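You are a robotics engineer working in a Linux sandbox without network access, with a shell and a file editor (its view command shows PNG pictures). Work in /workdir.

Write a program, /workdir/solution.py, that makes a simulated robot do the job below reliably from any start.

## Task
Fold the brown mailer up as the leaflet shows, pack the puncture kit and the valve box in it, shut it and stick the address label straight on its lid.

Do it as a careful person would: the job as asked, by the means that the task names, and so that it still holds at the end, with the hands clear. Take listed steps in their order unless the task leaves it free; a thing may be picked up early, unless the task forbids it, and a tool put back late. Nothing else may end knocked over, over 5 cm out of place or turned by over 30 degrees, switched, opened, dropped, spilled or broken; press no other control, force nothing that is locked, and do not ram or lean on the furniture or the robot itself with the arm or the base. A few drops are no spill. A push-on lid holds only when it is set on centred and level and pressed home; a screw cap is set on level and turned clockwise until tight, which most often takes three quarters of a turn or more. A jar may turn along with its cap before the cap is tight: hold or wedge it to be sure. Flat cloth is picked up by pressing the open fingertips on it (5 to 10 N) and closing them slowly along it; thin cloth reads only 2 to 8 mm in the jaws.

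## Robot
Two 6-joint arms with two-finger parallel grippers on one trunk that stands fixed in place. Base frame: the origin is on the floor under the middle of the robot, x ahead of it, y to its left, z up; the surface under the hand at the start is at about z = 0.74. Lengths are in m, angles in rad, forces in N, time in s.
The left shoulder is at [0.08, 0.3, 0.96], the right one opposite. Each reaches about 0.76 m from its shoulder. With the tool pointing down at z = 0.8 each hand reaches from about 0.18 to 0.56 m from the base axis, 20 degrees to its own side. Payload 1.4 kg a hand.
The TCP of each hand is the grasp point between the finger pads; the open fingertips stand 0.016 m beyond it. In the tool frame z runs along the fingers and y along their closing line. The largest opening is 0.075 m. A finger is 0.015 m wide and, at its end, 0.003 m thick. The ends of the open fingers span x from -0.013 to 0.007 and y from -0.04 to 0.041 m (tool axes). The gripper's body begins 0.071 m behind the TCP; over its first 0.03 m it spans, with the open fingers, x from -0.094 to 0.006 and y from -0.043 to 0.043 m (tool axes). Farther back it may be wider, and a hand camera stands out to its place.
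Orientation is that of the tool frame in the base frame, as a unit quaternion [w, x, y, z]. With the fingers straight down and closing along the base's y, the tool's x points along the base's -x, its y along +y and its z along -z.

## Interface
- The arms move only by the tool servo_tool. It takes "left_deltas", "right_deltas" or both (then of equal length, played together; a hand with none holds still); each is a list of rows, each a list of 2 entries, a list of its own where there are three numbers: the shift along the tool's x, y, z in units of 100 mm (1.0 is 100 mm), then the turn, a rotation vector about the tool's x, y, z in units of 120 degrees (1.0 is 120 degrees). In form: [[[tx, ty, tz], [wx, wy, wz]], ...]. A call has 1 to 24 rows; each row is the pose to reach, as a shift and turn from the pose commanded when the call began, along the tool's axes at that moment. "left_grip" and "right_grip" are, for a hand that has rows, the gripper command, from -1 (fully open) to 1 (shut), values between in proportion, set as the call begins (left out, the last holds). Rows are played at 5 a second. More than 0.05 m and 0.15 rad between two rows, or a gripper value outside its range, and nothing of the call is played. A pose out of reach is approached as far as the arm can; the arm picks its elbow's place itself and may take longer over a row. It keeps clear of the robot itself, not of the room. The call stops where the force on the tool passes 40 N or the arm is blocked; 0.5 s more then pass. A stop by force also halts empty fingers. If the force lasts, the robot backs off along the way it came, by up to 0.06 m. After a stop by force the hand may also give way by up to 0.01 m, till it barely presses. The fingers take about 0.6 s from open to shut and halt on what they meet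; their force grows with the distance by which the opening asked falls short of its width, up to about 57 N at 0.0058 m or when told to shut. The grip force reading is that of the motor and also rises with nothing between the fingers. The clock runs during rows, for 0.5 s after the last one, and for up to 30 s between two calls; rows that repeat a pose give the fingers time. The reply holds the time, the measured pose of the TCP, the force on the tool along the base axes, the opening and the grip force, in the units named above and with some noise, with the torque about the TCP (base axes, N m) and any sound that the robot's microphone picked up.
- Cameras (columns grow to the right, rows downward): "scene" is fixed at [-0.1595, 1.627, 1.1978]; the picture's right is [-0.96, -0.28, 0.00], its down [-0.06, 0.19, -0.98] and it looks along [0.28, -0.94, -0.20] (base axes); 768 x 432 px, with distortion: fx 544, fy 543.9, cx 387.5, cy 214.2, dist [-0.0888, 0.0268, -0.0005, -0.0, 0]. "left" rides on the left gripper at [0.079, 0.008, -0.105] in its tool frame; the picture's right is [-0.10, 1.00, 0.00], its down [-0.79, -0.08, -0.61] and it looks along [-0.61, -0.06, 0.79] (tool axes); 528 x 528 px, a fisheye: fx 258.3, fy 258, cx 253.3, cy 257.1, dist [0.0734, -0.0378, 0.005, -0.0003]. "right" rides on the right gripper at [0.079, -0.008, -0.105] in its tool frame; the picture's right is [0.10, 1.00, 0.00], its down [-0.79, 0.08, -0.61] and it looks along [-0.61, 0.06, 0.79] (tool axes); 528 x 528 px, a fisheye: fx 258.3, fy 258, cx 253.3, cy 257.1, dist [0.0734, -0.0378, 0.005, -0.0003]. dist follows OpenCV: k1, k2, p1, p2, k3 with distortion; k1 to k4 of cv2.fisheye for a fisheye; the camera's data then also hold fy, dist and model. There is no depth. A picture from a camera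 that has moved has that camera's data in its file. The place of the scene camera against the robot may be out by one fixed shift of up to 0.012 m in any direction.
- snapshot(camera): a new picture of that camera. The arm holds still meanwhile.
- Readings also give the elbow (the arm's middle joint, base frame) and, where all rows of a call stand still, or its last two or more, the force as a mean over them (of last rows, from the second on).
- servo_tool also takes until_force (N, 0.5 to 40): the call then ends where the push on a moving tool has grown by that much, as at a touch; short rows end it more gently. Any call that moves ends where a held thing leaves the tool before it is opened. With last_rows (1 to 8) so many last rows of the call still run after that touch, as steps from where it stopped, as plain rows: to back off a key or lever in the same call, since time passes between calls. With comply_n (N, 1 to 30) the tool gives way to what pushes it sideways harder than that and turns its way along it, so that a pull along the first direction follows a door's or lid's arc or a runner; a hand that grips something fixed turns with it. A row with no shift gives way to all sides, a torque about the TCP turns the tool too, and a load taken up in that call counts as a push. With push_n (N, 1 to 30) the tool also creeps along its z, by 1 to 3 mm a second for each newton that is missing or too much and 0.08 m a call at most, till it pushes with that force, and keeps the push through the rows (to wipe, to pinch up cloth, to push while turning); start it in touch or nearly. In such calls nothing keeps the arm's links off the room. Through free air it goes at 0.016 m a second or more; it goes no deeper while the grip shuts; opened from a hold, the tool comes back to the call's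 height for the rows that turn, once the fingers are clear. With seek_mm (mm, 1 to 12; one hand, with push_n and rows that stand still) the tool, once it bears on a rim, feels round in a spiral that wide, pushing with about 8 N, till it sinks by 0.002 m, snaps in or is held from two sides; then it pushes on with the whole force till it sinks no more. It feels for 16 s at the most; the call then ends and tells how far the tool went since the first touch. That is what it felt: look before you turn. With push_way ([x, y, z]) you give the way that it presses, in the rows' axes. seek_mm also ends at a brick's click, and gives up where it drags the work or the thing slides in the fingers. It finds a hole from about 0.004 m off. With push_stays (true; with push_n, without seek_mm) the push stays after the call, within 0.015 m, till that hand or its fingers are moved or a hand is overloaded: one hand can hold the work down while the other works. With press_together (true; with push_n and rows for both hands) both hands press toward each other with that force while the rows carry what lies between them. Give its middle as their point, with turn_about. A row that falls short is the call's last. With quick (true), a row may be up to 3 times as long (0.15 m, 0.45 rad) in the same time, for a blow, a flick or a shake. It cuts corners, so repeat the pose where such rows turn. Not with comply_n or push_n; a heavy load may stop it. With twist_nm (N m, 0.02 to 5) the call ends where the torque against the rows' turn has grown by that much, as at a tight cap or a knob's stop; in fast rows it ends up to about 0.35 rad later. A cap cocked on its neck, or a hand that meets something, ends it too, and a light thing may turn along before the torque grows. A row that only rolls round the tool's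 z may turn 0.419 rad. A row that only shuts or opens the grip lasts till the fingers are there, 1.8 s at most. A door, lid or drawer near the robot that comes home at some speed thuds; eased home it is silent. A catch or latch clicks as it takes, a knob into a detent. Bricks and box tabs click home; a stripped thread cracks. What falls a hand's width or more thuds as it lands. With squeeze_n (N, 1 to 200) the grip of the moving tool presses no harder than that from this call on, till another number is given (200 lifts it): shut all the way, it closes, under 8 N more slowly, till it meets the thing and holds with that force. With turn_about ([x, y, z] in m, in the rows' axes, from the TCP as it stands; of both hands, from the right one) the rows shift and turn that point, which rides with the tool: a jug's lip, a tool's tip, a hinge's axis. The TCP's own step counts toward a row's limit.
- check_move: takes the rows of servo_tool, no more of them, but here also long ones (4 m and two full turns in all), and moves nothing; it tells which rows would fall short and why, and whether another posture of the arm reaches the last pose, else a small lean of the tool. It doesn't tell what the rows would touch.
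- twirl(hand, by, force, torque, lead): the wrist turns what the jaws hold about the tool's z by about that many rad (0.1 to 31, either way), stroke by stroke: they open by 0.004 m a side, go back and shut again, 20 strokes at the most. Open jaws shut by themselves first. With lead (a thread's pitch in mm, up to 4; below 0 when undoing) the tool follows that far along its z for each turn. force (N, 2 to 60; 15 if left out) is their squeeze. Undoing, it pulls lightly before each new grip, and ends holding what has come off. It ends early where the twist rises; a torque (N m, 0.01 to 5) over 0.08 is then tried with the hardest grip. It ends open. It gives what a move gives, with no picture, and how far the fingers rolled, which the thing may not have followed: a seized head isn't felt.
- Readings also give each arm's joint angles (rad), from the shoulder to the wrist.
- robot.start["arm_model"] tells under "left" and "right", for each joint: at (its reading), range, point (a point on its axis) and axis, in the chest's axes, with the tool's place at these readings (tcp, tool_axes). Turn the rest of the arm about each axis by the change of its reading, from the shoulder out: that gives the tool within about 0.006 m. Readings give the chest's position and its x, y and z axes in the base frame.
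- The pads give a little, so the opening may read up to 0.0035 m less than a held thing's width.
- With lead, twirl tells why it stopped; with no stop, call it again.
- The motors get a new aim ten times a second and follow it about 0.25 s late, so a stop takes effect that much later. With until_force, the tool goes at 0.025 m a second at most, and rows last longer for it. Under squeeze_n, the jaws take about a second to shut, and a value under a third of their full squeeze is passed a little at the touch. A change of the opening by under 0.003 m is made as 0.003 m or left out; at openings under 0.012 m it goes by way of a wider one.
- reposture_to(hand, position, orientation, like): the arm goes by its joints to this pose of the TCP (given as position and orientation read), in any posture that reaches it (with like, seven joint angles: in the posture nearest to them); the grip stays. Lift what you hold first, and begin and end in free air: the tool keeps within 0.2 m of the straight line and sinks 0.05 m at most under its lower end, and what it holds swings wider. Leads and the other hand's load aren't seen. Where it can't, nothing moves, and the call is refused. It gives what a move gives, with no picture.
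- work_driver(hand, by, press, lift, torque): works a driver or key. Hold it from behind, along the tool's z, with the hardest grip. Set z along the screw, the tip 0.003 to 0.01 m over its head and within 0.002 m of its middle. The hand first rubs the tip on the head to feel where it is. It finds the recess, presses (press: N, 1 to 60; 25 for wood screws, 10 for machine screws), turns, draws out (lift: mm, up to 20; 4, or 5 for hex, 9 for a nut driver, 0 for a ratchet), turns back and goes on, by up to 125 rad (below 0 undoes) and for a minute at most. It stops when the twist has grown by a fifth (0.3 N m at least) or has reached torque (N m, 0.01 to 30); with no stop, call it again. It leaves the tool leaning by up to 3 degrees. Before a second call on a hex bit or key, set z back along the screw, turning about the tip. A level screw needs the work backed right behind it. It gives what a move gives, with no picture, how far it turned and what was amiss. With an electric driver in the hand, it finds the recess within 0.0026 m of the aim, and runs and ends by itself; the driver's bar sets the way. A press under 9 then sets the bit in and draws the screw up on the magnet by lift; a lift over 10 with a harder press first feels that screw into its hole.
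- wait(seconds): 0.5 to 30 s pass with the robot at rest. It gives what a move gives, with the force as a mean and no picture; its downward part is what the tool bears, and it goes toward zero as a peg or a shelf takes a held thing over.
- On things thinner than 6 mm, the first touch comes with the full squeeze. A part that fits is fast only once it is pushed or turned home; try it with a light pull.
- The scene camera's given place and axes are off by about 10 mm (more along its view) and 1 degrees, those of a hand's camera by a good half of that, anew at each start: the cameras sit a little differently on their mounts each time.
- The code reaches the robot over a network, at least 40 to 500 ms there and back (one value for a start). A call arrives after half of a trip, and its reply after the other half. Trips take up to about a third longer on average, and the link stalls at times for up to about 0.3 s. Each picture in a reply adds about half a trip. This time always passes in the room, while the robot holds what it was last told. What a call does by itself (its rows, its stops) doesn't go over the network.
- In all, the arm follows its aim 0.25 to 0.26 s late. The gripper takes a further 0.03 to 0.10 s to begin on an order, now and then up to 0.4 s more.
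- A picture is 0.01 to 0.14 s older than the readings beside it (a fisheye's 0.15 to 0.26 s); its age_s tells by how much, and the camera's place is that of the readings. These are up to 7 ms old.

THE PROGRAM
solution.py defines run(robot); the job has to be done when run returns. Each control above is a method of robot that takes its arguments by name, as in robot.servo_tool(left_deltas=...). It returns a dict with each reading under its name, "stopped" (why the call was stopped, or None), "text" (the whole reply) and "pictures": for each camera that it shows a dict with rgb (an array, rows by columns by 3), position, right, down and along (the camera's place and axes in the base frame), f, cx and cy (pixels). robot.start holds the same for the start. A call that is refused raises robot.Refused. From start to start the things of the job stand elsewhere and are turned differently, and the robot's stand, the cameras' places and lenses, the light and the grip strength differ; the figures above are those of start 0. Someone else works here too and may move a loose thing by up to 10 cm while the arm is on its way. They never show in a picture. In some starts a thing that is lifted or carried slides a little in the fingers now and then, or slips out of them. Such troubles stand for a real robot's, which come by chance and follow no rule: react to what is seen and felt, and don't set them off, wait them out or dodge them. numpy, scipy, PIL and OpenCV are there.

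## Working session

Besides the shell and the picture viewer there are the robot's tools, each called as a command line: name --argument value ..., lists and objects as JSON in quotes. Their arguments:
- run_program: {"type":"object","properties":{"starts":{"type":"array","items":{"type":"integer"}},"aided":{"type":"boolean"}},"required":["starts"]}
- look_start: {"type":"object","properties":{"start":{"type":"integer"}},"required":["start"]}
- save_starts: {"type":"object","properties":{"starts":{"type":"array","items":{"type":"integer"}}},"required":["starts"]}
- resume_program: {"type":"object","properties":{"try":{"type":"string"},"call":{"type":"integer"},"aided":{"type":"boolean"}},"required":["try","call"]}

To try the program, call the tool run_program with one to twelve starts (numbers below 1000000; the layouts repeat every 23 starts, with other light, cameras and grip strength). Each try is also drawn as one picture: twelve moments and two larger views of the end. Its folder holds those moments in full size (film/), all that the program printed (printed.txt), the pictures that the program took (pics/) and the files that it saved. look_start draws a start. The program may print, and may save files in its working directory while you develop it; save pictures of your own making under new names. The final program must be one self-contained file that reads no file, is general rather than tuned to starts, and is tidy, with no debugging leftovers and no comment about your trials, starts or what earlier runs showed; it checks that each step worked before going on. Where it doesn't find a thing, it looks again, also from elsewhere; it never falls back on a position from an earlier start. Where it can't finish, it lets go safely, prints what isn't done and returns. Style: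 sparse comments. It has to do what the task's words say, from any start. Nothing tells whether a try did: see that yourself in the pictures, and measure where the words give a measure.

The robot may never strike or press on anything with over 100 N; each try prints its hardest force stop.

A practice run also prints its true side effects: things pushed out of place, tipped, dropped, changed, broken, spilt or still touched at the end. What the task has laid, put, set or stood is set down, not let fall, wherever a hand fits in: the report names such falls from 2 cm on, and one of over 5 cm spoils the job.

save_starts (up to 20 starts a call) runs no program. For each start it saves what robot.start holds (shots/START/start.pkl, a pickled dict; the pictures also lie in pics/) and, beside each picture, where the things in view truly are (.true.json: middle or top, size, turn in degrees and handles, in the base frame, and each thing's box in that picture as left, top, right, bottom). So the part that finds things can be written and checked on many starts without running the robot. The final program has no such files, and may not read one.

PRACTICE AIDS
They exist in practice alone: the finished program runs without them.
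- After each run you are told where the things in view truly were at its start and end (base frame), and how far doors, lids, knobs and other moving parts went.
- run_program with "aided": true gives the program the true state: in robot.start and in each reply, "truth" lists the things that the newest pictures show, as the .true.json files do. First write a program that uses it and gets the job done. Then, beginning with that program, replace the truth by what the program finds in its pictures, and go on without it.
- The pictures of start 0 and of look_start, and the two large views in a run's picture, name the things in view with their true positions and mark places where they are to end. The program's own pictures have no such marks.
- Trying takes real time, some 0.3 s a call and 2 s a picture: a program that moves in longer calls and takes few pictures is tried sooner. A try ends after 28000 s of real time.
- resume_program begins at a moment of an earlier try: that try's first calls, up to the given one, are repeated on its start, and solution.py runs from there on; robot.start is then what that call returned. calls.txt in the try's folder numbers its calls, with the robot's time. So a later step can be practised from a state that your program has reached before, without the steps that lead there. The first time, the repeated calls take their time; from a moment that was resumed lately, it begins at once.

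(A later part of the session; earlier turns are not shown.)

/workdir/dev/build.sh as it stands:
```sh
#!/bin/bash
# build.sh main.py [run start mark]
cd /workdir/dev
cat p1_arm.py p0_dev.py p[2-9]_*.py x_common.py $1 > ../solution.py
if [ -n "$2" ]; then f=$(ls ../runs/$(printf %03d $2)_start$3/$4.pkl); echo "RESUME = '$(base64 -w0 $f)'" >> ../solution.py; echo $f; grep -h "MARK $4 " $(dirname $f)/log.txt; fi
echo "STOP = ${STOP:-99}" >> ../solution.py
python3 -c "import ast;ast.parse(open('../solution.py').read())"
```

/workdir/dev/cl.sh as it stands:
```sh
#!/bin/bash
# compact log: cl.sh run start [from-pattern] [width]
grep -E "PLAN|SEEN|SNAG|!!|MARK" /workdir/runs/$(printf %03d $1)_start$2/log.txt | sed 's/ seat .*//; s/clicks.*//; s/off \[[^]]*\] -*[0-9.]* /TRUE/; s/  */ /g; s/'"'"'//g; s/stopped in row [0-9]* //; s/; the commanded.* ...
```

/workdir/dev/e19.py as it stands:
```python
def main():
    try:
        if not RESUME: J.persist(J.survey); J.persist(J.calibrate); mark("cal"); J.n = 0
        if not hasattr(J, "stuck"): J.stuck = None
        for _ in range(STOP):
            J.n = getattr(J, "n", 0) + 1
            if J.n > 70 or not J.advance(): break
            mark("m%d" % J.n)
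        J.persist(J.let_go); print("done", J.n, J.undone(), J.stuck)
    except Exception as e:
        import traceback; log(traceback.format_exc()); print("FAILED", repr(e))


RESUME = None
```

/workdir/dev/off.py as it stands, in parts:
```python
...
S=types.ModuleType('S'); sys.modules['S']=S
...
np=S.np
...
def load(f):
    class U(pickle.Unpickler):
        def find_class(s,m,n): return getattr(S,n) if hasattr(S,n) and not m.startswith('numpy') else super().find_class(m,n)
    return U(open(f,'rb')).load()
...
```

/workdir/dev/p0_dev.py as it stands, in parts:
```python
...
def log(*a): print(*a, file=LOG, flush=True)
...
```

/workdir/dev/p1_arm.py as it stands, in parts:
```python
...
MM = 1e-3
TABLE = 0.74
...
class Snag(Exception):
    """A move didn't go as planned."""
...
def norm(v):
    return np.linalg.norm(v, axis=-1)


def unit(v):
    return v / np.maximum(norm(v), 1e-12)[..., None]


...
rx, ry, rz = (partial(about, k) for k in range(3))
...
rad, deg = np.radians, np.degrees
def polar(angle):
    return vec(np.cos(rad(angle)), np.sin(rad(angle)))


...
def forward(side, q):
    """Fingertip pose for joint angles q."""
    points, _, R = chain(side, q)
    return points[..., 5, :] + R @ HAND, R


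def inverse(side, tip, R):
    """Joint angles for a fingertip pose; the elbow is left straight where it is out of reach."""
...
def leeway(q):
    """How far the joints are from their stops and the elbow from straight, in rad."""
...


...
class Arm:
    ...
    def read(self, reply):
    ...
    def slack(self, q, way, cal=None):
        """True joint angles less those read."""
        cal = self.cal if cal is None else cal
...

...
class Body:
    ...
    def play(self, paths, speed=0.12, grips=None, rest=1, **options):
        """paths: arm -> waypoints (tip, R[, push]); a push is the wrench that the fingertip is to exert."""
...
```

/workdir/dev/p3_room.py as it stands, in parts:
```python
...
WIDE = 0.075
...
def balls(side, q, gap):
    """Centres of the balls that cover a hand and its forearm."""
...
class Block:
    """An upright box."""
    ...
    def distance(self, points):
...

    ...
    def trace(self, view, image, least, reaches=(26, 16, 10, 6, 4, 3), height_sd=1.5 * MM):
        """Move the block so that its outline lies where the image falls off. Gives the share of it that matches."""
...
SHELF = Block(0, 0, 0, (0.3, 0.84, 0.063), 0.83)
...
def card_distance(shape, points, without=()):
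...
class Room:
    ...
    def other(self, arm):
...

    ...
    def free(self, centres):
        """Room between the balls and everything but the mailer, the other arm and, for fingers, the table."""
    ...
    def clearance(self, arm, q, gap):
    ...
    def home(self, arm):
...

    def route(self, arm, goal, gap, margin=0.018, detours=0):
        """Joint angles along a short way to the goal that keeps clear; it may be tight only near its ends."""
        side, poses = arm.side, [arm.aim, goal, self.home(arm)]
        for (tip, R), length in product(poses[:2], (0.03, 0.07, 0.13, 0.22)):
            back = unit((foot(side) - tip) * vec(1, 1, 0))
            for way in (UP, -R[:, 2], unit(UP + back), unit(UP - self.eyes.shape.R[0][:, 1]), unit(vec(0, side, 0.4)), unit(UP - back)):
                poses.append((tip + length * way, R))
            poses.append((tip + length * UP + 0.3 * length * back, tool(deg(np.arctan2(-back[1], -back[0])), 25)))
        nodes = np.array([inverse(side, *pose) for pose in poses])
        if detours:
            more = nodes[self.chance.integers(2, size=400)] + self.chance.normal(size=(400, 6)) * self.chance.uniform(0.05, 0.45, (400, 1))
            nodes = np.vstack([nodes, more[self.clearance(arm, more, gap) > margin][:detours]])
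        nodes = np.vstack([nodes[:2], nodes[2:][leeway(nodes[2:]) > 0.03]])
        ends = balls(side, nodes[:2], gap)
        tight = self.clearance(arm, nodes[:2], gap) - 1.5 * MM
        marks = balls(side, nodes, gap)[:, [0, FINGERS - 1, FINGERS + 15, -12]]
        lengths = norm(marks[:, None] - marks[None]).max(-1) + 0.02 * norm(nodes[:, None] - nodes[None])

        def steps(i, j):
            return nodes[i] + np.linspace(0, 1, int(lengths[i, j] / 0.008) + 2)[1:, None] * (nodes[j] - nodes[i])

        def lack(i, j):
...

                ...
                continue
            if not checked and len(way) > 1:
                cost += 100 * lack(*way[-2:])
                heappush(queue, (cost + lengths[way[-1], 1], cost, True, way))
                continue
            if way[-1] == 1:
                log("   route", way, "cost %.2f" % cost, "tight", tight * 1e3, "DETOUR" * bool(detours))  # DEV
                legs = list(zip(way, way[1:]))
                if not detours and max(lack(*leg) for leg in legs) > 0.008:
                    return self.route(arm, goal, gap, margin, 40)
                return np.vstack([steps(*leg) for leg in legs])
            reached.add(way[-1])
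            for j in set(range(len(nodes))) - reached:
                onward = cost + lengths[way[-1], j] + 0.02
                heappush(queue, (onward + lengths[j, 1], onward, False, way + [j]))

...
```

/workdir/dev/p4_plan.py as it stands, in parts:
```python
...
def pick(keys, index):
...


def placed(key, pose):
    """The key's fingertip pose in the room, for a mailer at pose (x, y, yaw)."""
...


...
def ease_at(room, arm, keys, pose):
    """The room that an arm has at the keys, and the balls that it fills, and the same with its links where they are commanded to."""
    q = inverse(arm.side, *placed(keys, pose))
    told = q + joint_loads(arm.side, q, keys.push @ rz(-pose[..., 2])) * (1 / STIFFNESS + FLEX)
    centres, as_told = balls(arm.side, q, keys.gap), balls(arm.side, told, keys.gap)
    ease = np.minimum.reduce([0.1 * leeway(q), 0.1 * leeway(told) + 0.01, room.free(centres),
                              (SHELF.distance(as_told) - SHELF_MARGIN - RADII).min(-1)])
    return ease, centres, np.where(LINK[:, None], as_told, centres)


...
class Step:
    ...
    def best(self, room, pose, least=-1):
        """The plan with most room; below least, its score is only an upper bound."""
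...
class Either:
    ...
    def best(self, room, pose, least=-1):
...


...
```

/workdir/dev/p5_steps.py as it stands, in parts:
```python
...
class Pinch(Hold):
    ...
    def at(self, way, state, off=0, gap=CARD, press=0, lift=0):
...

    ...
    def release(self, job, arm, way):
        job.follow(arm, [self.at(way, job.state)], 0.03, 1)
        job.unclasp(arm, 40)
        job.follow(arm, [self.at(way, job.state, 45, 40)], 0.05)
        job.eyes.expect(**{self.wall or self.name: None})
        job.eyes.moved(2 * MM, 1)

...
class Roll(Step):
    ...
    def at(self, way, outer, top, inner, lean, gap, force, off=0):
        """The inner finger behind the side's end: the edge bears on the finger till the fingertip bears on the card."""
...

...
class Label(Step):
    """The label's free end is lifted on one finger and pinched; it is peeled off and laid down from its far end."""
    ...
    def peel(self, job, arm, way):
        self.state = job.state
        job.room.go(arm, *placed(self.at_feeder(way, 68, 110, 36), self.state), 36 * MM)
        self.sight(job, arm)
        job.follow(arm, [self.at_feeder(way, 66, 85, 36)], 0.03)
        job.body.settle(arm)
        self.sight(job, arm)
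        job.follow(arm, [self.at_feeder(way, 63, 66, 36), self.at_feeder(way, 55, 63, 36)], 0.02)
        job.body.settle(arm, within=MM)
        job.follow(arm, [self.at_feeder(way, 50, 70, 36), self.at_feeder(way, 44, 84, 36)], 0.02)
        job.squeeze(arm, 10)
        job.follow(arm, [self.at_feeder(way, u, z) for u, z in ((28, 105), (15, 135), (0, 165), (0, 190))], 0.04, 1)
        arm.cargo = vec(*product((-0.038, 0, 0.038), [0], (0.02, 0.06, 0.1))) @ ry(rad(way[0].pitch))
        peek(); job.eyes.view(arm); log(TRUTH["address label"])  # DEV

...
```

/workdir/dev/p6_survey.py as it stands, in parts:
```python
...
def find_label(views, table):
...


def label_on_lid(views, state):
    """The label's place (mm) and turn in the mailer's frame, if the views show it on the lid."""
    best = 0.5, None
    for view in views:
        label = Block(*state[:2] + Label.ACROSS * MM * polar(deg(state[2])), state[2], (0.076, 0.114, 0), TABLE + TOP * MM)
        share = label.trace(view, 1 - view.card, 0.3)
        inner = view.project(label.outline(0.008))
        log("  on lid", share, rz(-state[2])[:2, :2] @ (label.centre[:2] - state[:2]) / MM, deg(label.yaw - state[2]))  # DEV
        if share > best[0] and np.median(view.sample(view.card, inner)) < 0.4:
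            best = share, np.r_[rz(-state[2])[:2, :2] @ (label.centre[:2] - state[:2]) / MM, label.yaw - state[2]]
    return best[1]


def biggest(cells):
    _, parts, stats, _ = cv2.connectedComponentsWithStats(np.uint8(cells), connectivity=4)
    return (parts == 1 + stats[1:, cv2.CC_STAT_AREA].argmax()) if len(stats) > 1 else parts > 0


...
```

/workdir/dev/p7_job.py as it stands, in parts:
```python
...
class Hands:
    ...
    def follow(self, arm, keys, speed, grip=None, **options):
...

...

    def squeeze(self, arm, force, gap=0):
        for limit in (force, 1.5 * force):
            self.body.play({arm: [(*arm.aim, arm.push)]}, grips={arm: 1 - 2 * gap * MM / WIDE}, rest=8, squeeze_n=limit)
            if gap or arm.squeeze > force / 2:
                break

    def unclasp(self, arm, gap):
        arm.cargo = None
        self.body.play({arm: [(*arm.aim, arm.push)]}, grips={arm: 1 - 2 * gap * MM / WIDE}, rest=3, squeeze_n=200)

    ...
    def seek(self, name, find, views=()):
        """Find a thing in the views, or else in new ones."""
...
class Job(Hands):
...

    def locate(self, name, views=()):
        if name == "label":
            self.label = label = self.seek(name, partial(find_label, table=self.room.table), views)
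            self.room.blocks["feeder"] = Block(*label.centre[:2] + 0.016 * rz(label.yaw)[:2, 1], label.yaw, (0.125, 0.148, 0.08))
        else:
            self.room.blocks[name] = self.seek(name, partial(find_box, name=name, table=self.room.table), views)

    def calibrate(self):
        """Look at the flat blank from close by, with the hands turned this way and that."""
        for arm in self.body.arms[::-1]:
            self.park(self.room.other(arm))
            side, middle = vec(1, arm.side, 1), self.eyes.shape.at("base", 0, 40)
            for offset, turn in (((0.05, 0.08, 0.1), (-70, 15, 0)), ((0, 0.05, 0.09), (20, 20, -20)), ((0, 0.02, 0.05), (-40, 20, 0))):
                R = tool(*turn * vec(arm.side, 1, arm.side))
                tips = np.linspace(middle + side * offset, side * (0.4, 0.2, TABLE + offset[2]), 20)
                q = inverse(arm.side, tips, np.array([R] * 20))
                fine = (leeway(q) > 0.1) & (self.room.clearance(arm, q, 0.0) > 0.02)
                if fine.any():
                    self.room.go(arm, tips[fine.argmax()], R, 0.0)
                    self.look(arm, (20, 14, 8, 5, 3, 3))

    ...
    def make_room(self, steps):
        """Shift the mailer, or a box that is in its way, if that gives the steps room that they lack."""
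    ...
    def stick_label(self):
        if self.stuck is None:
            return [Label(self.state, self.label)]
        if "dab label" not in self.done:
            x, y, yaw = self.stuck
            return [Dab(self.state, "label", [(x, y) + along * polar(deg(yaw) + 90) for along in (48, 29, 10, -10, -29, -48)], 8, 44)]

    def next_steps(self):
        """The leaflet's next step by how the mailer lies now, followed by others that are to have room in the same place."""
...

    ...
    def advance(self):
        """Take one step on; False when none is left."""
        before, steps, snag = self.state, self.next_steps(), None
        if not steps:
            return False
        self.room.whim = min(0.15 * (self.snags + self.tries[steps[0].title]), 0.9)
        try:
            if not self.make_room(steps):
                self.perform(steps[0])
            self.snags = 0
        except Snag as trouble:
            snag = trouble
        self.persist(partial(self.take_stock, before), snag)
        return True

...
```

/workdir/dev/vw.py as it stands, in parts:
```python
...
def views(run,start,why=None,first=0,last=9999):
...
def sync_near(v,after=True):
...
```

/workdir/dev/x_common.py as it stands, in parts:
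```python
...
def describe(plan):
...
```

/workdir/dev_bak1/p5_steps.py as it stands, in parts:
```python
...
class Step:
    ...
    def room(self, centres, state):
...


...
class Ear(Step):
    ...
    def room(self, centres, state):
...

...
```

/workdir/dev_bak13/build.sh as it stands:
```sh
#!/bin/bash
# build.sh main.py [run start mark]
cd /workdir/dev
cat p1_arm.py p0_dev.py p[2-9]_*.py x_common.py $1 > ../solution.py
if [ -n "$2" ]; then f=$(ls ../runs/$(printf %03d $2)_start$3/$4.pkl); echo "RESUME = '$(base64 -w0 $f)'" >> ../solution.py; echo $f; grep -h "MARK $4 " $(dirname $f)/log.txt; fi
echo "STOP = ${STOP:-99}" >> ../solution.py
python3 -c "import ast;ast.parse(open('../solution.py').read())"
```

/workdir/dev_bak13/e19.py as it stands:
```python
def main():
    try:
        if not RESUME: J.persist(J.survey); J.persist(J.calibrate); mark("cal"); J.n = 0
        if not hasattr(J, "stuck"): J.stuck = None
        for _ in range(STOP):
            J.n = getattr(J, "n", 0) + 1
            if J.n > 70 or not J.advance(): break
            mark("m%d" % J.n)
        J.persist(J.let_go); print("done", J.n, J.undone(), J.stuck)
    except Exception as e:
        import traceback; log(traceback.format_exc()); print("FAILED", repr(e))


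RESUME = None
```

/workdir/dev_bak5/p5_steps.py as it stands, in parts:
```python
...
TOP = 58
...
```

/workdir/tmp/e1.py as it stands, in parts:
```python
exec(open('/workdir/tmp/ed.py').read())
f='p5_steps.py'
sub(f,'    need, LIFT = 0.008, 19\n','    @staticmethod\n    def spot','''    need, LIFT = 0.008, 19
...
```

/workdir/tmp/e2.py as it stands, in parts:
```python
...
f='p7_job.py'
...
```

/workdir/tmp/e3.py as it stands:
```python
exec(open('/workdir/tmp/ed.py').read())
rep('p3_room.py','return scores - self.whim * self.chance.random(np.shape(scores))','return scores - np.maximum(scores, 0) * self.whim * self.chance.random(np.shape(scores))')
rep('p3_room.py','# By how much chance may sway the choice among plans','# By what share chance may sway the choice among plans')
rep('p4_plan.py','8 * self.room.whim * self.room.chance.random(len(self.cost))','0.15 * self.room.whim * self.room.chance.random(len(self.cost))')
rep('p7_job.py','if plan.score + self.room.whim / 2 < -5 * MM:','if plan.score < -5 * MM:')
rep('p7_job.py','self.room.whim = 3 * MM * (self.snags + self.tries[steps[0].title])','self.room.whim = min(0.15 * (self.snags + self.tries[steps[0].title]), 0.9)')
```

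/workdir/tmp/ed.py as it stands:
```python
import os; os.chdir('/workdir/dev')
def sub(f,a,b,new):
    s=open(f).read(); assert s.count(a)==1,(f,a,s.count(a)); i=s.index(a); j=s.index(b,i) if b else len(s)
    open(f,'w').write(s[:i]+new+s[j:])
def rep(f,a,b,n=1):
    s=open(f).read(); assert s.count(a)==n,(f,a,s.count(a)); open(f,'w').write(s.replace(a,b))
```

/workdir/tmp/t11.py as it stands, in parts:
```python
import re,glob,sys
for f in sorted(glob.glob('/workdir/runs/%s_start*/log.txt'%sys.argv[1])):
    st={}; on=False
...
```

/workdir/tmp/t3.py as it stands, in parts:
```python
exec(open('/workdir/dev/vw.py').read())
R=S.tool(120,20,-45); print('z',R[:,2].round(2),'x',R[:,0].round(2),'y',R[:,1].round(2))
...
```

```bash
cd /workdir/dev; cat > /workdir/tmp/t20.py <<'E'
exec(open('/workdir/dev/vw.py').read())
import re
S.log=lambda *a:None
def trial(view,state,image,least):
    label = S.Block(*state[:2] + 18e-3 * S.polar(S.deg(state[2])), state[2], (0.076, 0.114, 0), S.TABLE + 58e-3)
    share = label.trace(view, image, least)
    return "%.2f(%3.0f,%3.0f,%4.1f)"%(share,*(S.rz(-state[2])[:2, :2] @ (label.centre[:2] - state[:2])*1e3), S.deg(label.yaw - state[2]))
for d in sorted(glob.glob('/workdir/runs/07[6-9]_start*')+glob.glob('/workdir/runs/080_start*')):
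    L=open(d+'/log.txt').read()
    if 'PLAN Label' not in L: continue
    run,st=int(d[-99:].split('/')[-1][:3]),int(d.split('start')[-1])
    i=L.index('PLAN Label'); ms=re.findall(r'MARK m\d+ (\d+)',L[i:]); n0=int(re.findall(r'MARK m\d+ (\d+)',L[:i])[-1])
    try: vs=views(run,st,['inspect'],n0,9999)[:4]
    except Exception as e: print(d,e); continue
    j=0
    for v in vs:
        state=sync_near(v)['seen']
        blue=np.log(v.rgb[...,2]+30); chroma=blue-np.log(v.rgb[...,0]+30)
        print(run,st,v.n,trial(v,state,1-v.card,0.3),trial(v,state,blue,0.12),trial(v,state,chroma,0.08))
    # before the label
    for v in views(run,st,['inspect'],n0-8,n0):
        state=sync_near(v)['seen']
        blue=np.log(v.rgb[...,2]+30); chroma=blue-np.log(v.rgb[...,0]+30)
        print('   bare',trial(v,state,1-v.card,0.3)[:4],trial(v,state,blue,0.12)[:4],trial(v,state,chroma,0.08)[:4],end='')
    print()
E
python3 /workdir/tmp/t20.py 2>&1 | cut -c1-110
```

```text
76 0 1007 0.03( 17,-10,-4.1) 0.08( 17,-10,-3.5) 0.00( 18, -0, 0.0)
76 0 1009 0.04( 18,-13,-4.2) 0.38( 35,-17,-1.2) 0.31( 35, -2,-1.4)
76 0 1039 0.76( 23, -4, 2.8) 0.59( 22, -5, 4.0) 0.65( 22, -4, 3.7)
76 0 1042 0.76( 17, -5,-3.0) 0.70( 17, -4,-2.7) 0.68( 18, -3,-2.5)
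   bare 0.05 0.20 0.00   bare 0.01 0.33 0.18
76 3 856 1.00( 19,  3,-1.8) 1.00( 18,  4,-2.1) 1.00( 19,  3,-1.9)
76 3 858 0.80( 21,  2,-0.9) 1.00( 21,  2, 0.0) 0.81( 21,  1, 0.0)
76 3 879 0.99( 19,  3,-1.3) 1.00( 18,  4,-2.1) 1.00( 19,  3,-1.8)
76 3 881 1.00( 19,  4, 0.5) 1.00( 22,  3, 0.6) 1.00( 22,  3, 0.6)
   bare 0.00 0.50 0.00   bare 0.00 0.49 0.14
76 8 833 1.00( 17, -0,-1.9) 1.00( 16, -1,-1.7) 1.00( 15, -1,-1.7)
76 8 835 1.00( 17,  1, 0.4) 0.76( 19, -8, 0.7) 1.00( 20,  1, 0.5)
76 8 859 0.97( 16, -2,-1.2) 0.78( 15,  4,-1.2) 0.97( 15, -2,-1.2)
76 8 861 0.73( 18,-11, 0.0) 0.93( 19,-15, 0.7) 1.00( 20, -1, 0.4)
   bare 0.07 0.50 0.36   bare 0.00 0.50 0.39
78 9 849 0.66( 19,  5,-0.7) 1.00( 18,  6,-0.6) 0.80( 18,  6,-0.6)
78 9 852 0.62( 17,  7, 0.9) 0.96( 23,  4, 1.1) 0.80( 22,  7, 1.2)
78 9 874 0.40( 17,  8,-0.5) 1.00( 18,  6,-0.5) 0.80( 19,  6,-0.5)
78 9 878 0.82( 19, 10, 2.5) 0.93( 21,  6, 2.1) 0.81( 21,  9, 2.0)
   bare 0.17 0.49 0.31   bare 0.00 0.37 0.23
79 10 786 1.00( 18,  1,-1.4) 1.00( 17,  1,-1.3) 1.00( 17,  1,-1.3)
79 10 789 1.00( 18,  0, 0.2) 1.00( 21,  6, 0.4) 1.00( 20,  1, 0.3)
79 10 810 0.99( 17,  0,-0.6) 1.00( 18,  1,-0.5) 0.96( 18,  2,-0.5)
79 10 814 1.00( 18,  0,-1.2) 1.00( 18,  0,-1.2) 1.00( 18,  0,-1.2)
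   bare 0.00 0.24 0.26   bare 0.00 0.65 0.46
79 11 824 1.00( 15, -0,-1.5) 1.00( 14, -1,-1.3) 1.00( 14, -1,-1.3)
79 11 827 0.92( 15, -2, 1.3) 0.97( 20,  5, 1.9) 0.95( 18,  1, 1.7)
79 11 849 0.92( 15, -2, 1.2) 0.98( 19,  5, 1.8) 0.94( 18,  1, 1.4)
79 11 852 0.90( 15, -1, 0.1) 1.00( 16, -1, 0.3) 1.00( 16, -1, 0.3)
   bare 0.00 0.25 0.29   bare 0.00 0.47 0.07
79 12 869 1.00( 17,  5,-2.3) 1.00( 13,  5,-2.4) 1.00( 15,  5,-2.4)
79 12 872 0.80( 18,  4, 1.3) 1.00( 19,  4, 1.0) 0.81( 19,  4, 1.2)
79 12 894 1.00( 17,  3,-0.6) 0.86( 16,  4,-0.8) 1.00( 17,  4,-0.6)
79 12 897 0.80( 18,  4, 1.6) 1.00( 20,  4, 1.4) 0.98( 20,  4, 1.4)
   bare 0.00 0.50 0.39   bare 0.00 0.50 0.45
79 2 851 0.89( 16,  1,-0.6) 1.00( 15,  2,-0.0) 1.00( 15,  2,-0.0)
79 2 855 0.95( 17,  4, 1.4) 1.00( 17,  4, 1.2) 1.00( 18,  4, 1.2)
79 2 876 1.00( 15,  2,-0.1) 1.00( 15,  2, 0.1) 1.00( 15,  1, 0.0)
79 2 880 1.00( 16,  3, 1.6) 0.99( 18,  6, 1.8) 1.00( 17,  4, 1.6)
   bare 0.00 0.12 0.09   bare 0.00 0.46 0.20
79 5 882 1.00( 20,  2,-1.6) 1.00( 16,  3,-1.5) 1.00( 17,  3,-1.5)
79 5 885 0.87( 19,  2, 0.1) 1.00( 20,  2, 0.1) 1.00( 20,  1, 0.1)
79 5 907 1.00( 20,  2,-1.9) 1.00( 15,  3,-2.0) 1.00( 17,  3,-1.5)
79 5 910 0.78( 20,  2,-0.4) 0.99( 19,  2,-0.1) 1.00( 19,  2,-0.1)
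   bare 0.03 0.51 0.09   bare 0.03 0.38 0.32
79 6 842 0.94( 19, -1,-0.6) 1.00( 18, -0,-0.1) 0.97( 18, -0,-0.2)
79 6 845 0.93( 20, -3, 1.0) 1.00( 21, -2, 1.0) 0.96( 21, -2, 0.9)
79 6 867 0.93( 19, -3, 1.6) 0.99( 24,  4, 1.8) 0.94( 20, -2, 1.7)
79 6 870 1.00( 19, -3, 0.1) 0.76( 18,-12,-0.2) 1.00( 18, -3,-0.0)
   bare 0.01 0.41 0.37   bare 0.21 0.61 0.46
79 7 956 0.78( 20,  6,-1.5) 0.97( 16,  3,-3.2) 0.78( 17,  5,-2.8)
79 7 959 0.64( 19,  5, 0.1) 1.00( 23,  3, 0.5) 0.80( 23,  3, 0.6)
79 7 981 0.90( 21,  5,-1.0) 0.95( 17,  5,-2.4) 1.00( 19,  5,-2.1)
79 7 985 0.76( 18,  4,-0.5) 1.00( 19,  4,-0.2) 0.80( 19,  4,-0.1)
   bare 0.00 0.51 0.22   bare 0.00 0.50 0.32
80 0 1128 0.43( 17,-20,-4.0) 0.65( 14,-14,-4.1) 0.78( 17, 25,-1.8)
80 0 1131 0.57( 27,-24,-0.2) 0.70( 22, 11, 0.4) 0.64( 23,  2, 0.5)
80 0 1155 0.59( 33, -0,11.8) 0.67( 34, -2,11.9) 0.56( 33, -0,11.9)
80 0 1158 0.39(-17,-52,-17.1) 0.28( 11, 11, 8.2) 0.40(-17,-52,-17.1)
   bare 0.00 0.50 0.01   bare 0.07 0.38 0.31
80 1 877 0.99( 15,  1,-1.9) 1.00( 15,  1,-2.1) 1.00( 15,  1,-2.2)
80 1 880 0.87( 18, -2, 0.2) 0.86( 20,  4, 0.6) 0.99( 19,  0, 0.6)
80 1 900 1.00( 18,  2, 0.7) 1.00( 21,  0, 1.0) 1.00( 21,  1, 0.8)
80 1 904 1.00( 18, -0, 0.1) 1.00( 18,  0, 0.1) 1.00( 18,  0, 0.0)
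   bare 0.00 0.48 0.00   bare 0.00 0.45 0.29
80 14 855 1.00( 17,  4,-0.6) 0.87( 16,  4,-0.6) 1.00( 16,  4,-0.5)
80 14 858 0.80( 19,  4, 1.0) 1.00( 19,  4, 0.9) 0.80( 19,  4, 1.0)
80 14 880 1.00( 18,  3,-0.6) 0.99( 17,  3,-0.5) 1.00( 17,  3,-0.6)
80 14 884 1.00( 19,  4, 1.0) 0.88( 20,  3, 1.1) 1.00( 19,  4, 1.0)
   bare 0.04 0.46 0.24   bare 0.00 0.58 0.44
80 15 836 0.80( 13,  2,-1.2) 1.00( 12,  2,-1.1) 1.00( 12,  2,-1.0)
80 15 839 1.00( 13,  3, 1.2) 0.86( 15,  4, 1.2) 1.00( 14,  4, 1.1)
80 15 862 1.00( 12,  4, 0.4) 0.90( 13,  6, 0.4) 1.00( 13,  5, 0.4)
80 15 866 0.80( 13,  3,-0.1) 1.00( 12,  3,-0.0) 1.00( 12,  3,-0.0)
   bare 0.00 0.48 0.43   bare 0.00 0.47 0.35
80 16 752 0.46( 14,  6,-0.3) 0.97( 17,  5, 0.0) 1.00( 17,  6,-0.0)
80 16 756 0.21(  9, 22,-4.5) 1.00( 18,  3, 0.6) 0.80( 18,  3, 0.6)
   bare 0.00 0.32 0.00   bare 0.00 0.28 0.00
80 17 886 0.97( 17, -1,-1.6) 1.00( 17, -1,-1.6) 1.00( 17, -1,-1.6)
80 17 889 1.00( 20, -1,-0.2) 1.00( 21, -1,-0.1) 1.00( 21, -1,-0.1)
80 17 912 1.00( 18, -0,-1.1) 1.00( 18, -1,-1.2) 1.00( 18, -1,-1.3)
80 17 916 1.00( 18, -1,-0.2) 1.00( 19, -0,-0.0) 1.00( 19, -0,-0.1)
   bare 0.00 0.37 0.39   bare 0.00 0.50 0.39
80 18 863 1.00( 16,  3,-2.0) 1.00( 15,  3,-1.9) 1.00( 15,  3,-1.8)
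80 18 866 0.98( 19,  2, 0.2) 1.00( 19,  2, 0.1) 1.00( 19,  2, 0.1)
80 18 886 1.00( 18,  2,-0.1) 1.00( 19,  3,-0.2) 1.00( 18,  3,-0.2)
80 18 890 1.00( 16,  4,-0.5) 1.00( 16,  3,-0.8) 1.00( 16,  3,-0.8)
   bare 0.00 0.00 0.00   bare 0.00 0.45 0.36
80 4 849 1.00( 19,  3,-1.9) 0.97( 16,  3,-2.0) 1.00( 17,  3,-1.6)
80 4 852 1.00( 18,  3, 0.0) 0.93( 20,  2, 0.4) 1.00( 20,  2, 0.2)
80 4 873 0.99( 18,  0,-0.4) 0.89( 20,  5,-0.1) 1.00( 19,  2,-0.2)
80 4 876 0.99( 17,  2,-1.0) 1.00( 16,  2,-1.0) 1.00( 16,  2,-1.0)
   bare 0.00 0.31 0.27   bare 0.00 0.61 0.46
```

```bash
cd /workdir/dev; cat > /workdir/tmp/e.py <<'E'
exec(open('/workdir/tmp/ed.py').read())
sub('p6_survey.py','def label_on_lid','def biggest','''def label_on_lid(views, state):
    """The label's place (mm) and turn in the mailer's frame, if the views show it on the lid."""
    found = []
    for view in views:
        label = Block(*state[:2] + Label.ACROSS * MM * polar(deg(state[2])), state[2], (0.076, 0.114, 0), TABLE + TOP * MM)
        share = label.trace(view, np.log((view.rgb[..., 2] + 30) / (view.rgb[..., 0] + 30)), 0.08)
        log("  on lid", share, rz(-state[2])[:2, :2] @ (label.centre[:2] - state[:2]) / MM, deg(label.yaw - state[2]))  # DEV
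        if share > 0.62:
            found.append(np.r_[rz(-state[2])[:2, :2] @ (label.centre[:2] - state[:2]) / MM, label.yaw - state[2]])
    return np.mean(found, 0) if found else None


''')
sub('p7_job.py','    def locate(self','    def calibrate','''    def spot_label(self, views):
        """The label on its feeder; once it has been taken up, it may be on the lid instead."""
        if self.tries["label label"]:
            self.stuck = label_on_lid(views, self.state)
        return find_label(views, self.room.table) if self.stuck is None else self.label

    def locate(self, name, views=()):
        if name == "label":
            self.label = label = self.seek(name, self.spot_label, views)
            self.room.blocks["feeder"] = Block(*label.centre[:2] + 0.016 * rz(label.yaw)[:2, 1], label.yaw, (0.125, 0.148, 0.08))
        else:
            self.room.blocks[name] = self.seek(name, partial(find_box, name=name, table=self.room.table), views)

''')
sub('p7_job.py','    def squeeze(self','    def unclasp','''    def squeeze(self, arm, force, gap=0):
        """Shut the jaws; on something thin they may halt short of the force, and are then told more."""
        for limit in (force, 1.5 * force, 200):
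            self.body.play({arm: [(*arm.aim, arm.push)]}, grips={arm: 1 - 2 * gap * MM / WIDE}, rest=8, squeeze_n=limit)
            if gap or arm.squeeze > 0.6 * force or limit > force and arm.gap > 6 * MM:
                break

''')
rep('p7_job.py','''[(x, y) + along * polar(deg(yaw) + 90) for along in (48, 29, 10, -10, -29, -48)], 8, 44)]''','''[np.clip((x, y) + along * polar(deg(yaw) + 90), -50, 50) for along in (48, 29, 10, -10, -29, -48)], 8, 44)]''')
rep('p5_steps.py','''        job.squeeze(arm, 10)
        job.follow(arm, [self.at_feeder''','''        job.squeeze(arm, 24)
        job.follow(arm, [self.at_feeder''')
rep('p5_steps.py','self.at(way, job.state, 45, 40)','self.at(way, job.state, 40, 40)')
rep('p4_plan.py','''    ease = np.minimum.reduce([0.1 * leeway(q), 0.1 * leeway(told) + 0.01, room.free(centres),''','''    ease = np.minimum.reduce([0.1 * leeway(q), leeway(q), 0.1 * leeway(told) + 0.01, room.free(centres),''')
E
python3 /workdir/tmp/e.py; awk '/MARK m5 /{f=1} /MARK m6 /{f=0} f' ../runs/080_start19/log.txt | cut -c1-230 | head -40;  ./cl.sh 80 19 . 230 | head -12
```

```text
MARK m5 143
PLAN Back back 10.8 right -60/40/-45 -60/20/-45 -60/20/-45 -60/20/-45 seat [125. -30.   3.] (60, 0, 30)
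   route [0, 1] cost 0.20 tight [125.2   7.3] 
144 l [127.  -31.6  11.3] e [ 2.  -1.6 -1.7] F [-1. -1.  1.] g 0.0/44  
145 l [125.  -30.3  12.4] e [-0.  -0.3 -0.6] F [ 0. -1.  1.] g 0.0/43  
146 snap left 
  fit 0.96 [165] off [-1.2  2.5] 0.2 {}
147 l [126.1 -31.   11.4] e [ 1.1 -1.  -1.6] F [ 1. -1.  1.] g 0.0/44  
148 l [121.7 -27.9   5.8] e [-3.3  2.1  2.8] F [ 3. -0. 22.] g 0.0/44 w[0.2 1.9 0.2] 
   route [0, 25, 1] cost 2.41 tight [68.1  5.6] 
   route [0, 25, 1] cost 2.41 tight [68.1  5.6] DETOUR
149 r [ 68.9 267.7 151.5] e [-23.1  85.3 121.4] F [-1. -0. -1.] g 0.0/40 w[ 10.6 -30.9 -37.1] 
150 r [ 92.2 181.   29.7] e [ 0.2 -1.4 -0.4] F [ 0. -1.  2.] g 0.0/40  lid=-3 back=12
151 snap right 
  fit 0.12 [126] off [-1.2  2.5] 0.2 {'back': (33, 12)}
  fit 0.36 [83] off [  36.8 -112.4] 47.2 {'back': (33, 12)}
152 r [ 92.3 181.   29.6] e [ 0.2 -1.4 -0.5] F [-1.  0.  2.] g 0.0/39  
153 r [ 86.  162.7  37.2] e [-3.9 -3.4  3.5] F [ 1.  1. -1.] g 0.0/40  back=17
154 r [ 78.4 138.1  70. ] e [ -5.7 -10.3   9.8] F [-1.  0. -2.] g 0.0/40 w[-1.9  1.4  0.7] lid=-2 back=20
    bear 1.5
155 r [ 70.4 117.8  84.9] e [-1.7 -2.2  2.4] F [ 0.  1. -0.] g 0.0/39  
    bear 0.1
156 r [55.3 82.5 93.1] e [ 0.6 -1.  -1.6] F [2. 3. 1.] g 0.0/39  
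    bear 0.0
157 r [37.  45.7 85.4] e [ 0.6 -2.2  0.3] F [ 1.  3. -0.] g 0.0/39  
    bear 0.5
158 r [20.5 29.3 56.4] e [ 3.5 -3.1 -2.9] F [2. 2. 2.] g 0.0/39  
    bear 1.1
159 r [15.3 34.5 19.8] e [ 8.9 -2.2 -8.8] F [2. 1. 3.] g 0.0/40 w[ 0.7 -1.6  1. ] 
    bear 2.8
160 r [14.  36.   7.4] e [ 9.   0.9 -9.5] F [2. 2. 1.] g 0.0/40 w[ 1.1 -1.8  0.8] 
    bear 2.3
161 r [10.7 33.7 10.7] e [ 5.7 -1.3 -6.3] F [1. 0. 1.] g 0.0/39  
    bear 0.4
163 r [ 72.9 119.8  79.8] e [ 0.7 -0.2 -2.6] F [-1. -2. -0.] g 0.0/40  
164 r [ 88.5 143.9 109.7] e [ 0.2 -1.2  0.6] F [-1. -1. -0.] g 0.0/40  
   route [0, 11, 1] cost 0.45 tight [ 8.4 68.2] 
165 r [ 88.4 301.  160.9] e [ -44.7 -105.5  -69.1] F [ 2.  0. -0.] g 0.0/39 w[-2.2 26.8 61.3] 
166 r [132.4 405.8 228.3] e [-0.7 -0.7 -1.7] F [ 2. -0. -1.] g 0.0/40  
167 l [137.5 -37.1  29.9] e [-0.6  0.4  1. ] F [-2.  2. -1.] g 0.0/44  mailer=(479, 31, 742, 169, 0)
cal@31 Slide 30.0  =>  0.98 [473.4 31.4 170. ] {} TRUE{} 
m1@51 Prise front 24.1 l =>  0.97 [473.2 32.4 170. ] {front: 9} TRUE{} 
m2@68 Tilt back 25.4 l =>  0.95 [475.8 34.4 170.3] {back: 32, rock: 33} TRUE{} 
m3@98 Flatten rock 27.8 r =>  0.90 [476.4 35.6 169.1] {rock: 0} TRUE{} 
m4@111 Front front 25.4 l =>  0.91 [476.5 35.1 169.2] {front: 79} TRUE{} 
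m5@143 Back back 10.8 r =>  0.95 [479.1 33.9 169.1] {back: 19, back_ear_r: 3} TRUE{back_ear_r: (3, 0)} 
m6@175 Tilt back 24.9 l =>  0.88 [479.7 34.1 168.6] {front: 40, back: 36, front_ear_l: -4, rock: 35} TRUE{front: (40, 77), back: (36, 23), front_ear_l: (-4, -1)} 
m7@205 Flatten rock 26.7 r =>  0.92 [478.5 35.3 168.7] {front: 74, back: 23, front_ear_l: 0, rock: 0} TRUE{front: (74, 77)} 
m8@219 Tilt back 24.9 l =>  0.83 [478.4 35.3 168.8] {back: 37, front_ear_l: 33, rock: 37} TRUE{front: (73, 80), back: (37, 27), front_ear_l: (33, -1)} 
m9@251 Flatten rock 26.6 l =>  0.98 [477.8 37.1 168.9] {front: 79, back: 28, front_ear_l: 0, rock: 0} TRUE{} 
m10@263 Back back 16.0 r =>  0.96 [478.9 36.4 168.9] {back: 16, back_ear_r: 7} TRUE{back_ear_r: (7, 0)} 
m11@296 Tilt back 24.6 l =>  0.96 [477.8 35.4 168.8] {back: 25, back_ear_r: 0, rock: 25} TRUE{} 
```

```bash
cd /workdir/dev; ./build.sh e19.py; cat > /workdir/tmp/t21.py <<'E'
exec(open('/workdir/dev/off.py').read())
J=load('/workdir/runs/080_start19/m5.pkl')[1]; S.J,S.B,S.E=J,J.body,J.eyes
step=J.next_steps()[0]; plan=step.best(J.room,J.state); print(plan.score,S.describe(plan))
arm=plan.arm; h=J.room.other(arm)
h.aim=h.command=S.placed(plan.seat,J.state); h.gap=0
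arm.aim=arm.command=J.room.home(arm); arm.gap=0
key=S.slack(S.pick(plan.way[0],0))._replace(tip=plan.way[1])
tip,R=S.placed(key,J.state); print(tip,R[:,2])
def parts(q,gap=0):
    c=S.balls(arm.side,q,gap); sh=J.eyes.shapes
    d={'card':np.min([S.card_distance(s,c) for s in sh],0)-S.RADII,'table':c[...,2]-S.TABLE-S.RADII,'shelf':S.SHELF.distance(c)-S.SHELF_MARGIN-S.RADII,**{n:b.distance(c)-S.RADII for n,b in J.room.blocks.items()}}
    return {k:(round(v.min()*1e3),int(v.argmin())) for k,v in d.items() if v.min()<0.03}, round(float(S.leeway(q)),2)
for name,way in dict(back=-R[:,2],up=S.UP,x=S.rz(J.state[2])[:,0],y=S.rz(J.state[2])[:,1]).items():
    for l in (0,0.02,0.04,0.07,0.13): print(name,l,parts(S.inverse(arm.side,tip+l*way,R)))
t=time.time(); w=J.room.route(arm,(tip,R),0); print(time.time()-t,np.round(J.room.clearance(arm,w,0)[-30:]*1e3))
E
python3 /workdir/tmp/t21.py
```

```text
0.010799584805478333 -60/40/-45 -60/20/-45 -60/20/-45 -60/20/-45 seat [125. -30.   3.] (60, 0, 30)
[ 0.4 -0.1  0.8] [ 0.3  0.8 -0.5]
back 0 ({'card': (9, 20), 'table': (27, 0), 'shelf': (22, 48), 'feeder': (8, 41)}, 0.24)
back 0.02 ({'card': (22, 17), 'shelf': (27, 48), 'feeder': (-9, 41)}, 0.21)
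back 0.04 ({'feeder': (-18, 41)}, 0.19)
back 0.07 ({'feeder': (-2, 41)}, 0.11)
back 0.13 ({'shelf': (23, 28)}, -0.34)
up 0 ({'card': (9, 20), 'table': (27, 0), 'shelf': (22, 48), 'feeder': (8, 41)}, 0.24)
up 0.02 ({'card': (2, 17), 'feeder': (8, 41)}, 0.24)
up 0.04 ({'card': (-5, 15), 'feeder': (15, 41)}, 0.25)
up 0.07 ({'card': (10, 0)}, 0.28)
up 0.13 ({}, 0.4)
x 0 ({'card': (9, 20), 'table': (27, 0), 'shelf': (22, 48), 'feeder': (8, 41)}, 0.24)
x 0.02 ({'card': (18, 19), 'table': (27, 0), 'shelf': (5, 48), 'feeder': (6, 41)}, 0.16)
x 0.04 ({'card': (27, 18), 'table': (27, 0), 'shelf': (-9, 48), 'feeder': (5, 41)}, 0.09)
x 0.07 ({'table': (27, 0), 'shelf': (-23, 47), 'feeder': (3, 41)}, -0.01)
x 0.13 ({'table': (27, 0), 'shelf': (-53, 43), 'feeder': (17, 41)}, -0.59)
y 0 ({'card': (9, 20), 'table': (27, 0), 'shelf': (22, 48), 'feeder': (8, 41)}, 0.24)
y 0.02 ({'card': (28, 20), 'table': (27, 0), 'shelf': (23, 48), 'feeder': (-12, 41)}, 0.22)
y 0.04 ({'table': (27, 0), 'shelf': (25, 48), 'feeder': (-22, 41)}, 0.21)
y 0.07 ({'table': (27, 0), 'feeder': (-22, 41)}, 0.0)
y 0.13 ({'table': (27, 0), 'feeder': (-22, 41)}, -0.53)
   route [0, 26, 1] cost 2.46 tight [68.2  6.2] 
   route [0, 26, 1] cost 2.46 tight [68.2  6.2] DETOUR
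7.9388885498046875 [30. 32. 35. 39. 43. 47. 46. 45. 45. 46. 44. 43. 42. 40. 35. 28. 22. 15.  9.  4. -2. -7. -7. -7. -3. -4.  1.  6.  7.  8.]
```

```bash
cd /workdir/dev; cat > /workdir/tmp/e.py <<'E'
exec(open('/workdir/tmp/ed.py').read())
rep('p3_room.py','''    def route(self, arm, goal, gap, margin=0.018, detours=0):
''','''    def way_out(self, arm, q, gap):
        """Joint angles, a short step apart, that lead from a tight place toward free air."""
        first, way = forward(arm.side, q)[0], [q]
        for _ in range(14):
            tip, R = forward(arm.side, way[-1])
            tips = tip + 0.01 * unit(self.chance.normal(size=(150, 3)))
            q = inverse(arm.side, tips, Rotation.from_rotvec(self.chance.normal(0, 0.04, (150, 3))).as_matrix() @ R)
            way.append(q[np.argmax(np.minimum(self.clearance(arm, q, gap), 0.3 * leeway(q)) + 0.15 * norm(tips - first))])
        return way[2::2]

    def route(self, arm, goal, gap, margin=0.018, detours=0):
''')
rep('p3_room.py','''            nodes = np.vstack([nodes, more[self.clearance(arm, more, gap) > margin][:detours]])
''','''            nodes = np.vstack([nodes, more[self.clearance(arm, more, gap) > margin][:detours], *[self.way_out(arm, q, gap) for q in nodes[:2]]])
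''')
rep('p3_room.py','''                if not detours and max(lack(*leg) for leg in legs) > 0.008:
                    return self.route(arm, goal, gap, margin, 40)
''','''                short = max(lack(*leg) for leg in legs)
                if not detours and short > 0.008:
                    return self.route(arm, goal, gap, margin, 40)
                if short > 0.012 and tight[1] < min(tight[0], 0.04):
                    raise Snag(f"the {arm.name} hand has no clear way")
''')
rep('p7_job.py','''        try:
            if not self.make_room(steps):''','''        steps[0].need += 2 * MM * min(self.snags, 4)
        try:
            if not self.make_room(steps):''')
E
python3 /workdir/tmp/e.py; ./build.sh e19.py; python3 /workdir/tmp/t21.py | tail -3; python3 /workdir/tmp/t21.py | tail -3
```

```text
   route [0, 26, 1] cost 2.46 tight [68.2  6.2] 
   route [0, 35, 80, 1] cost 1.01 tight [68.2  6.2] DETOUR
10.555243492126465 [21. 23. 21. 19. 18. 16. 14. 12. 11. 12. 13. 15. 14. 18. 19. 18. 20. 24. 21. 18. 16. 16. 16. 14. 13. 13. 13. 11.  9.  8.]
   route [0, 26, 1] cost 2.46 tight [68.2  6.2] 
   route [0, 35, 80, 1] cost 1.01 tight [68.2  6.2] DETOUR
12.256120681762695 [21. 23. 21. 19. 18. 16. 14. 12. 11. 12. 13. 15. 14. 18. 19. 18. 20. 24. 21. 18. 16. 16. 16. 14. 13. 13. 13. 11.  9.  8.]
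```

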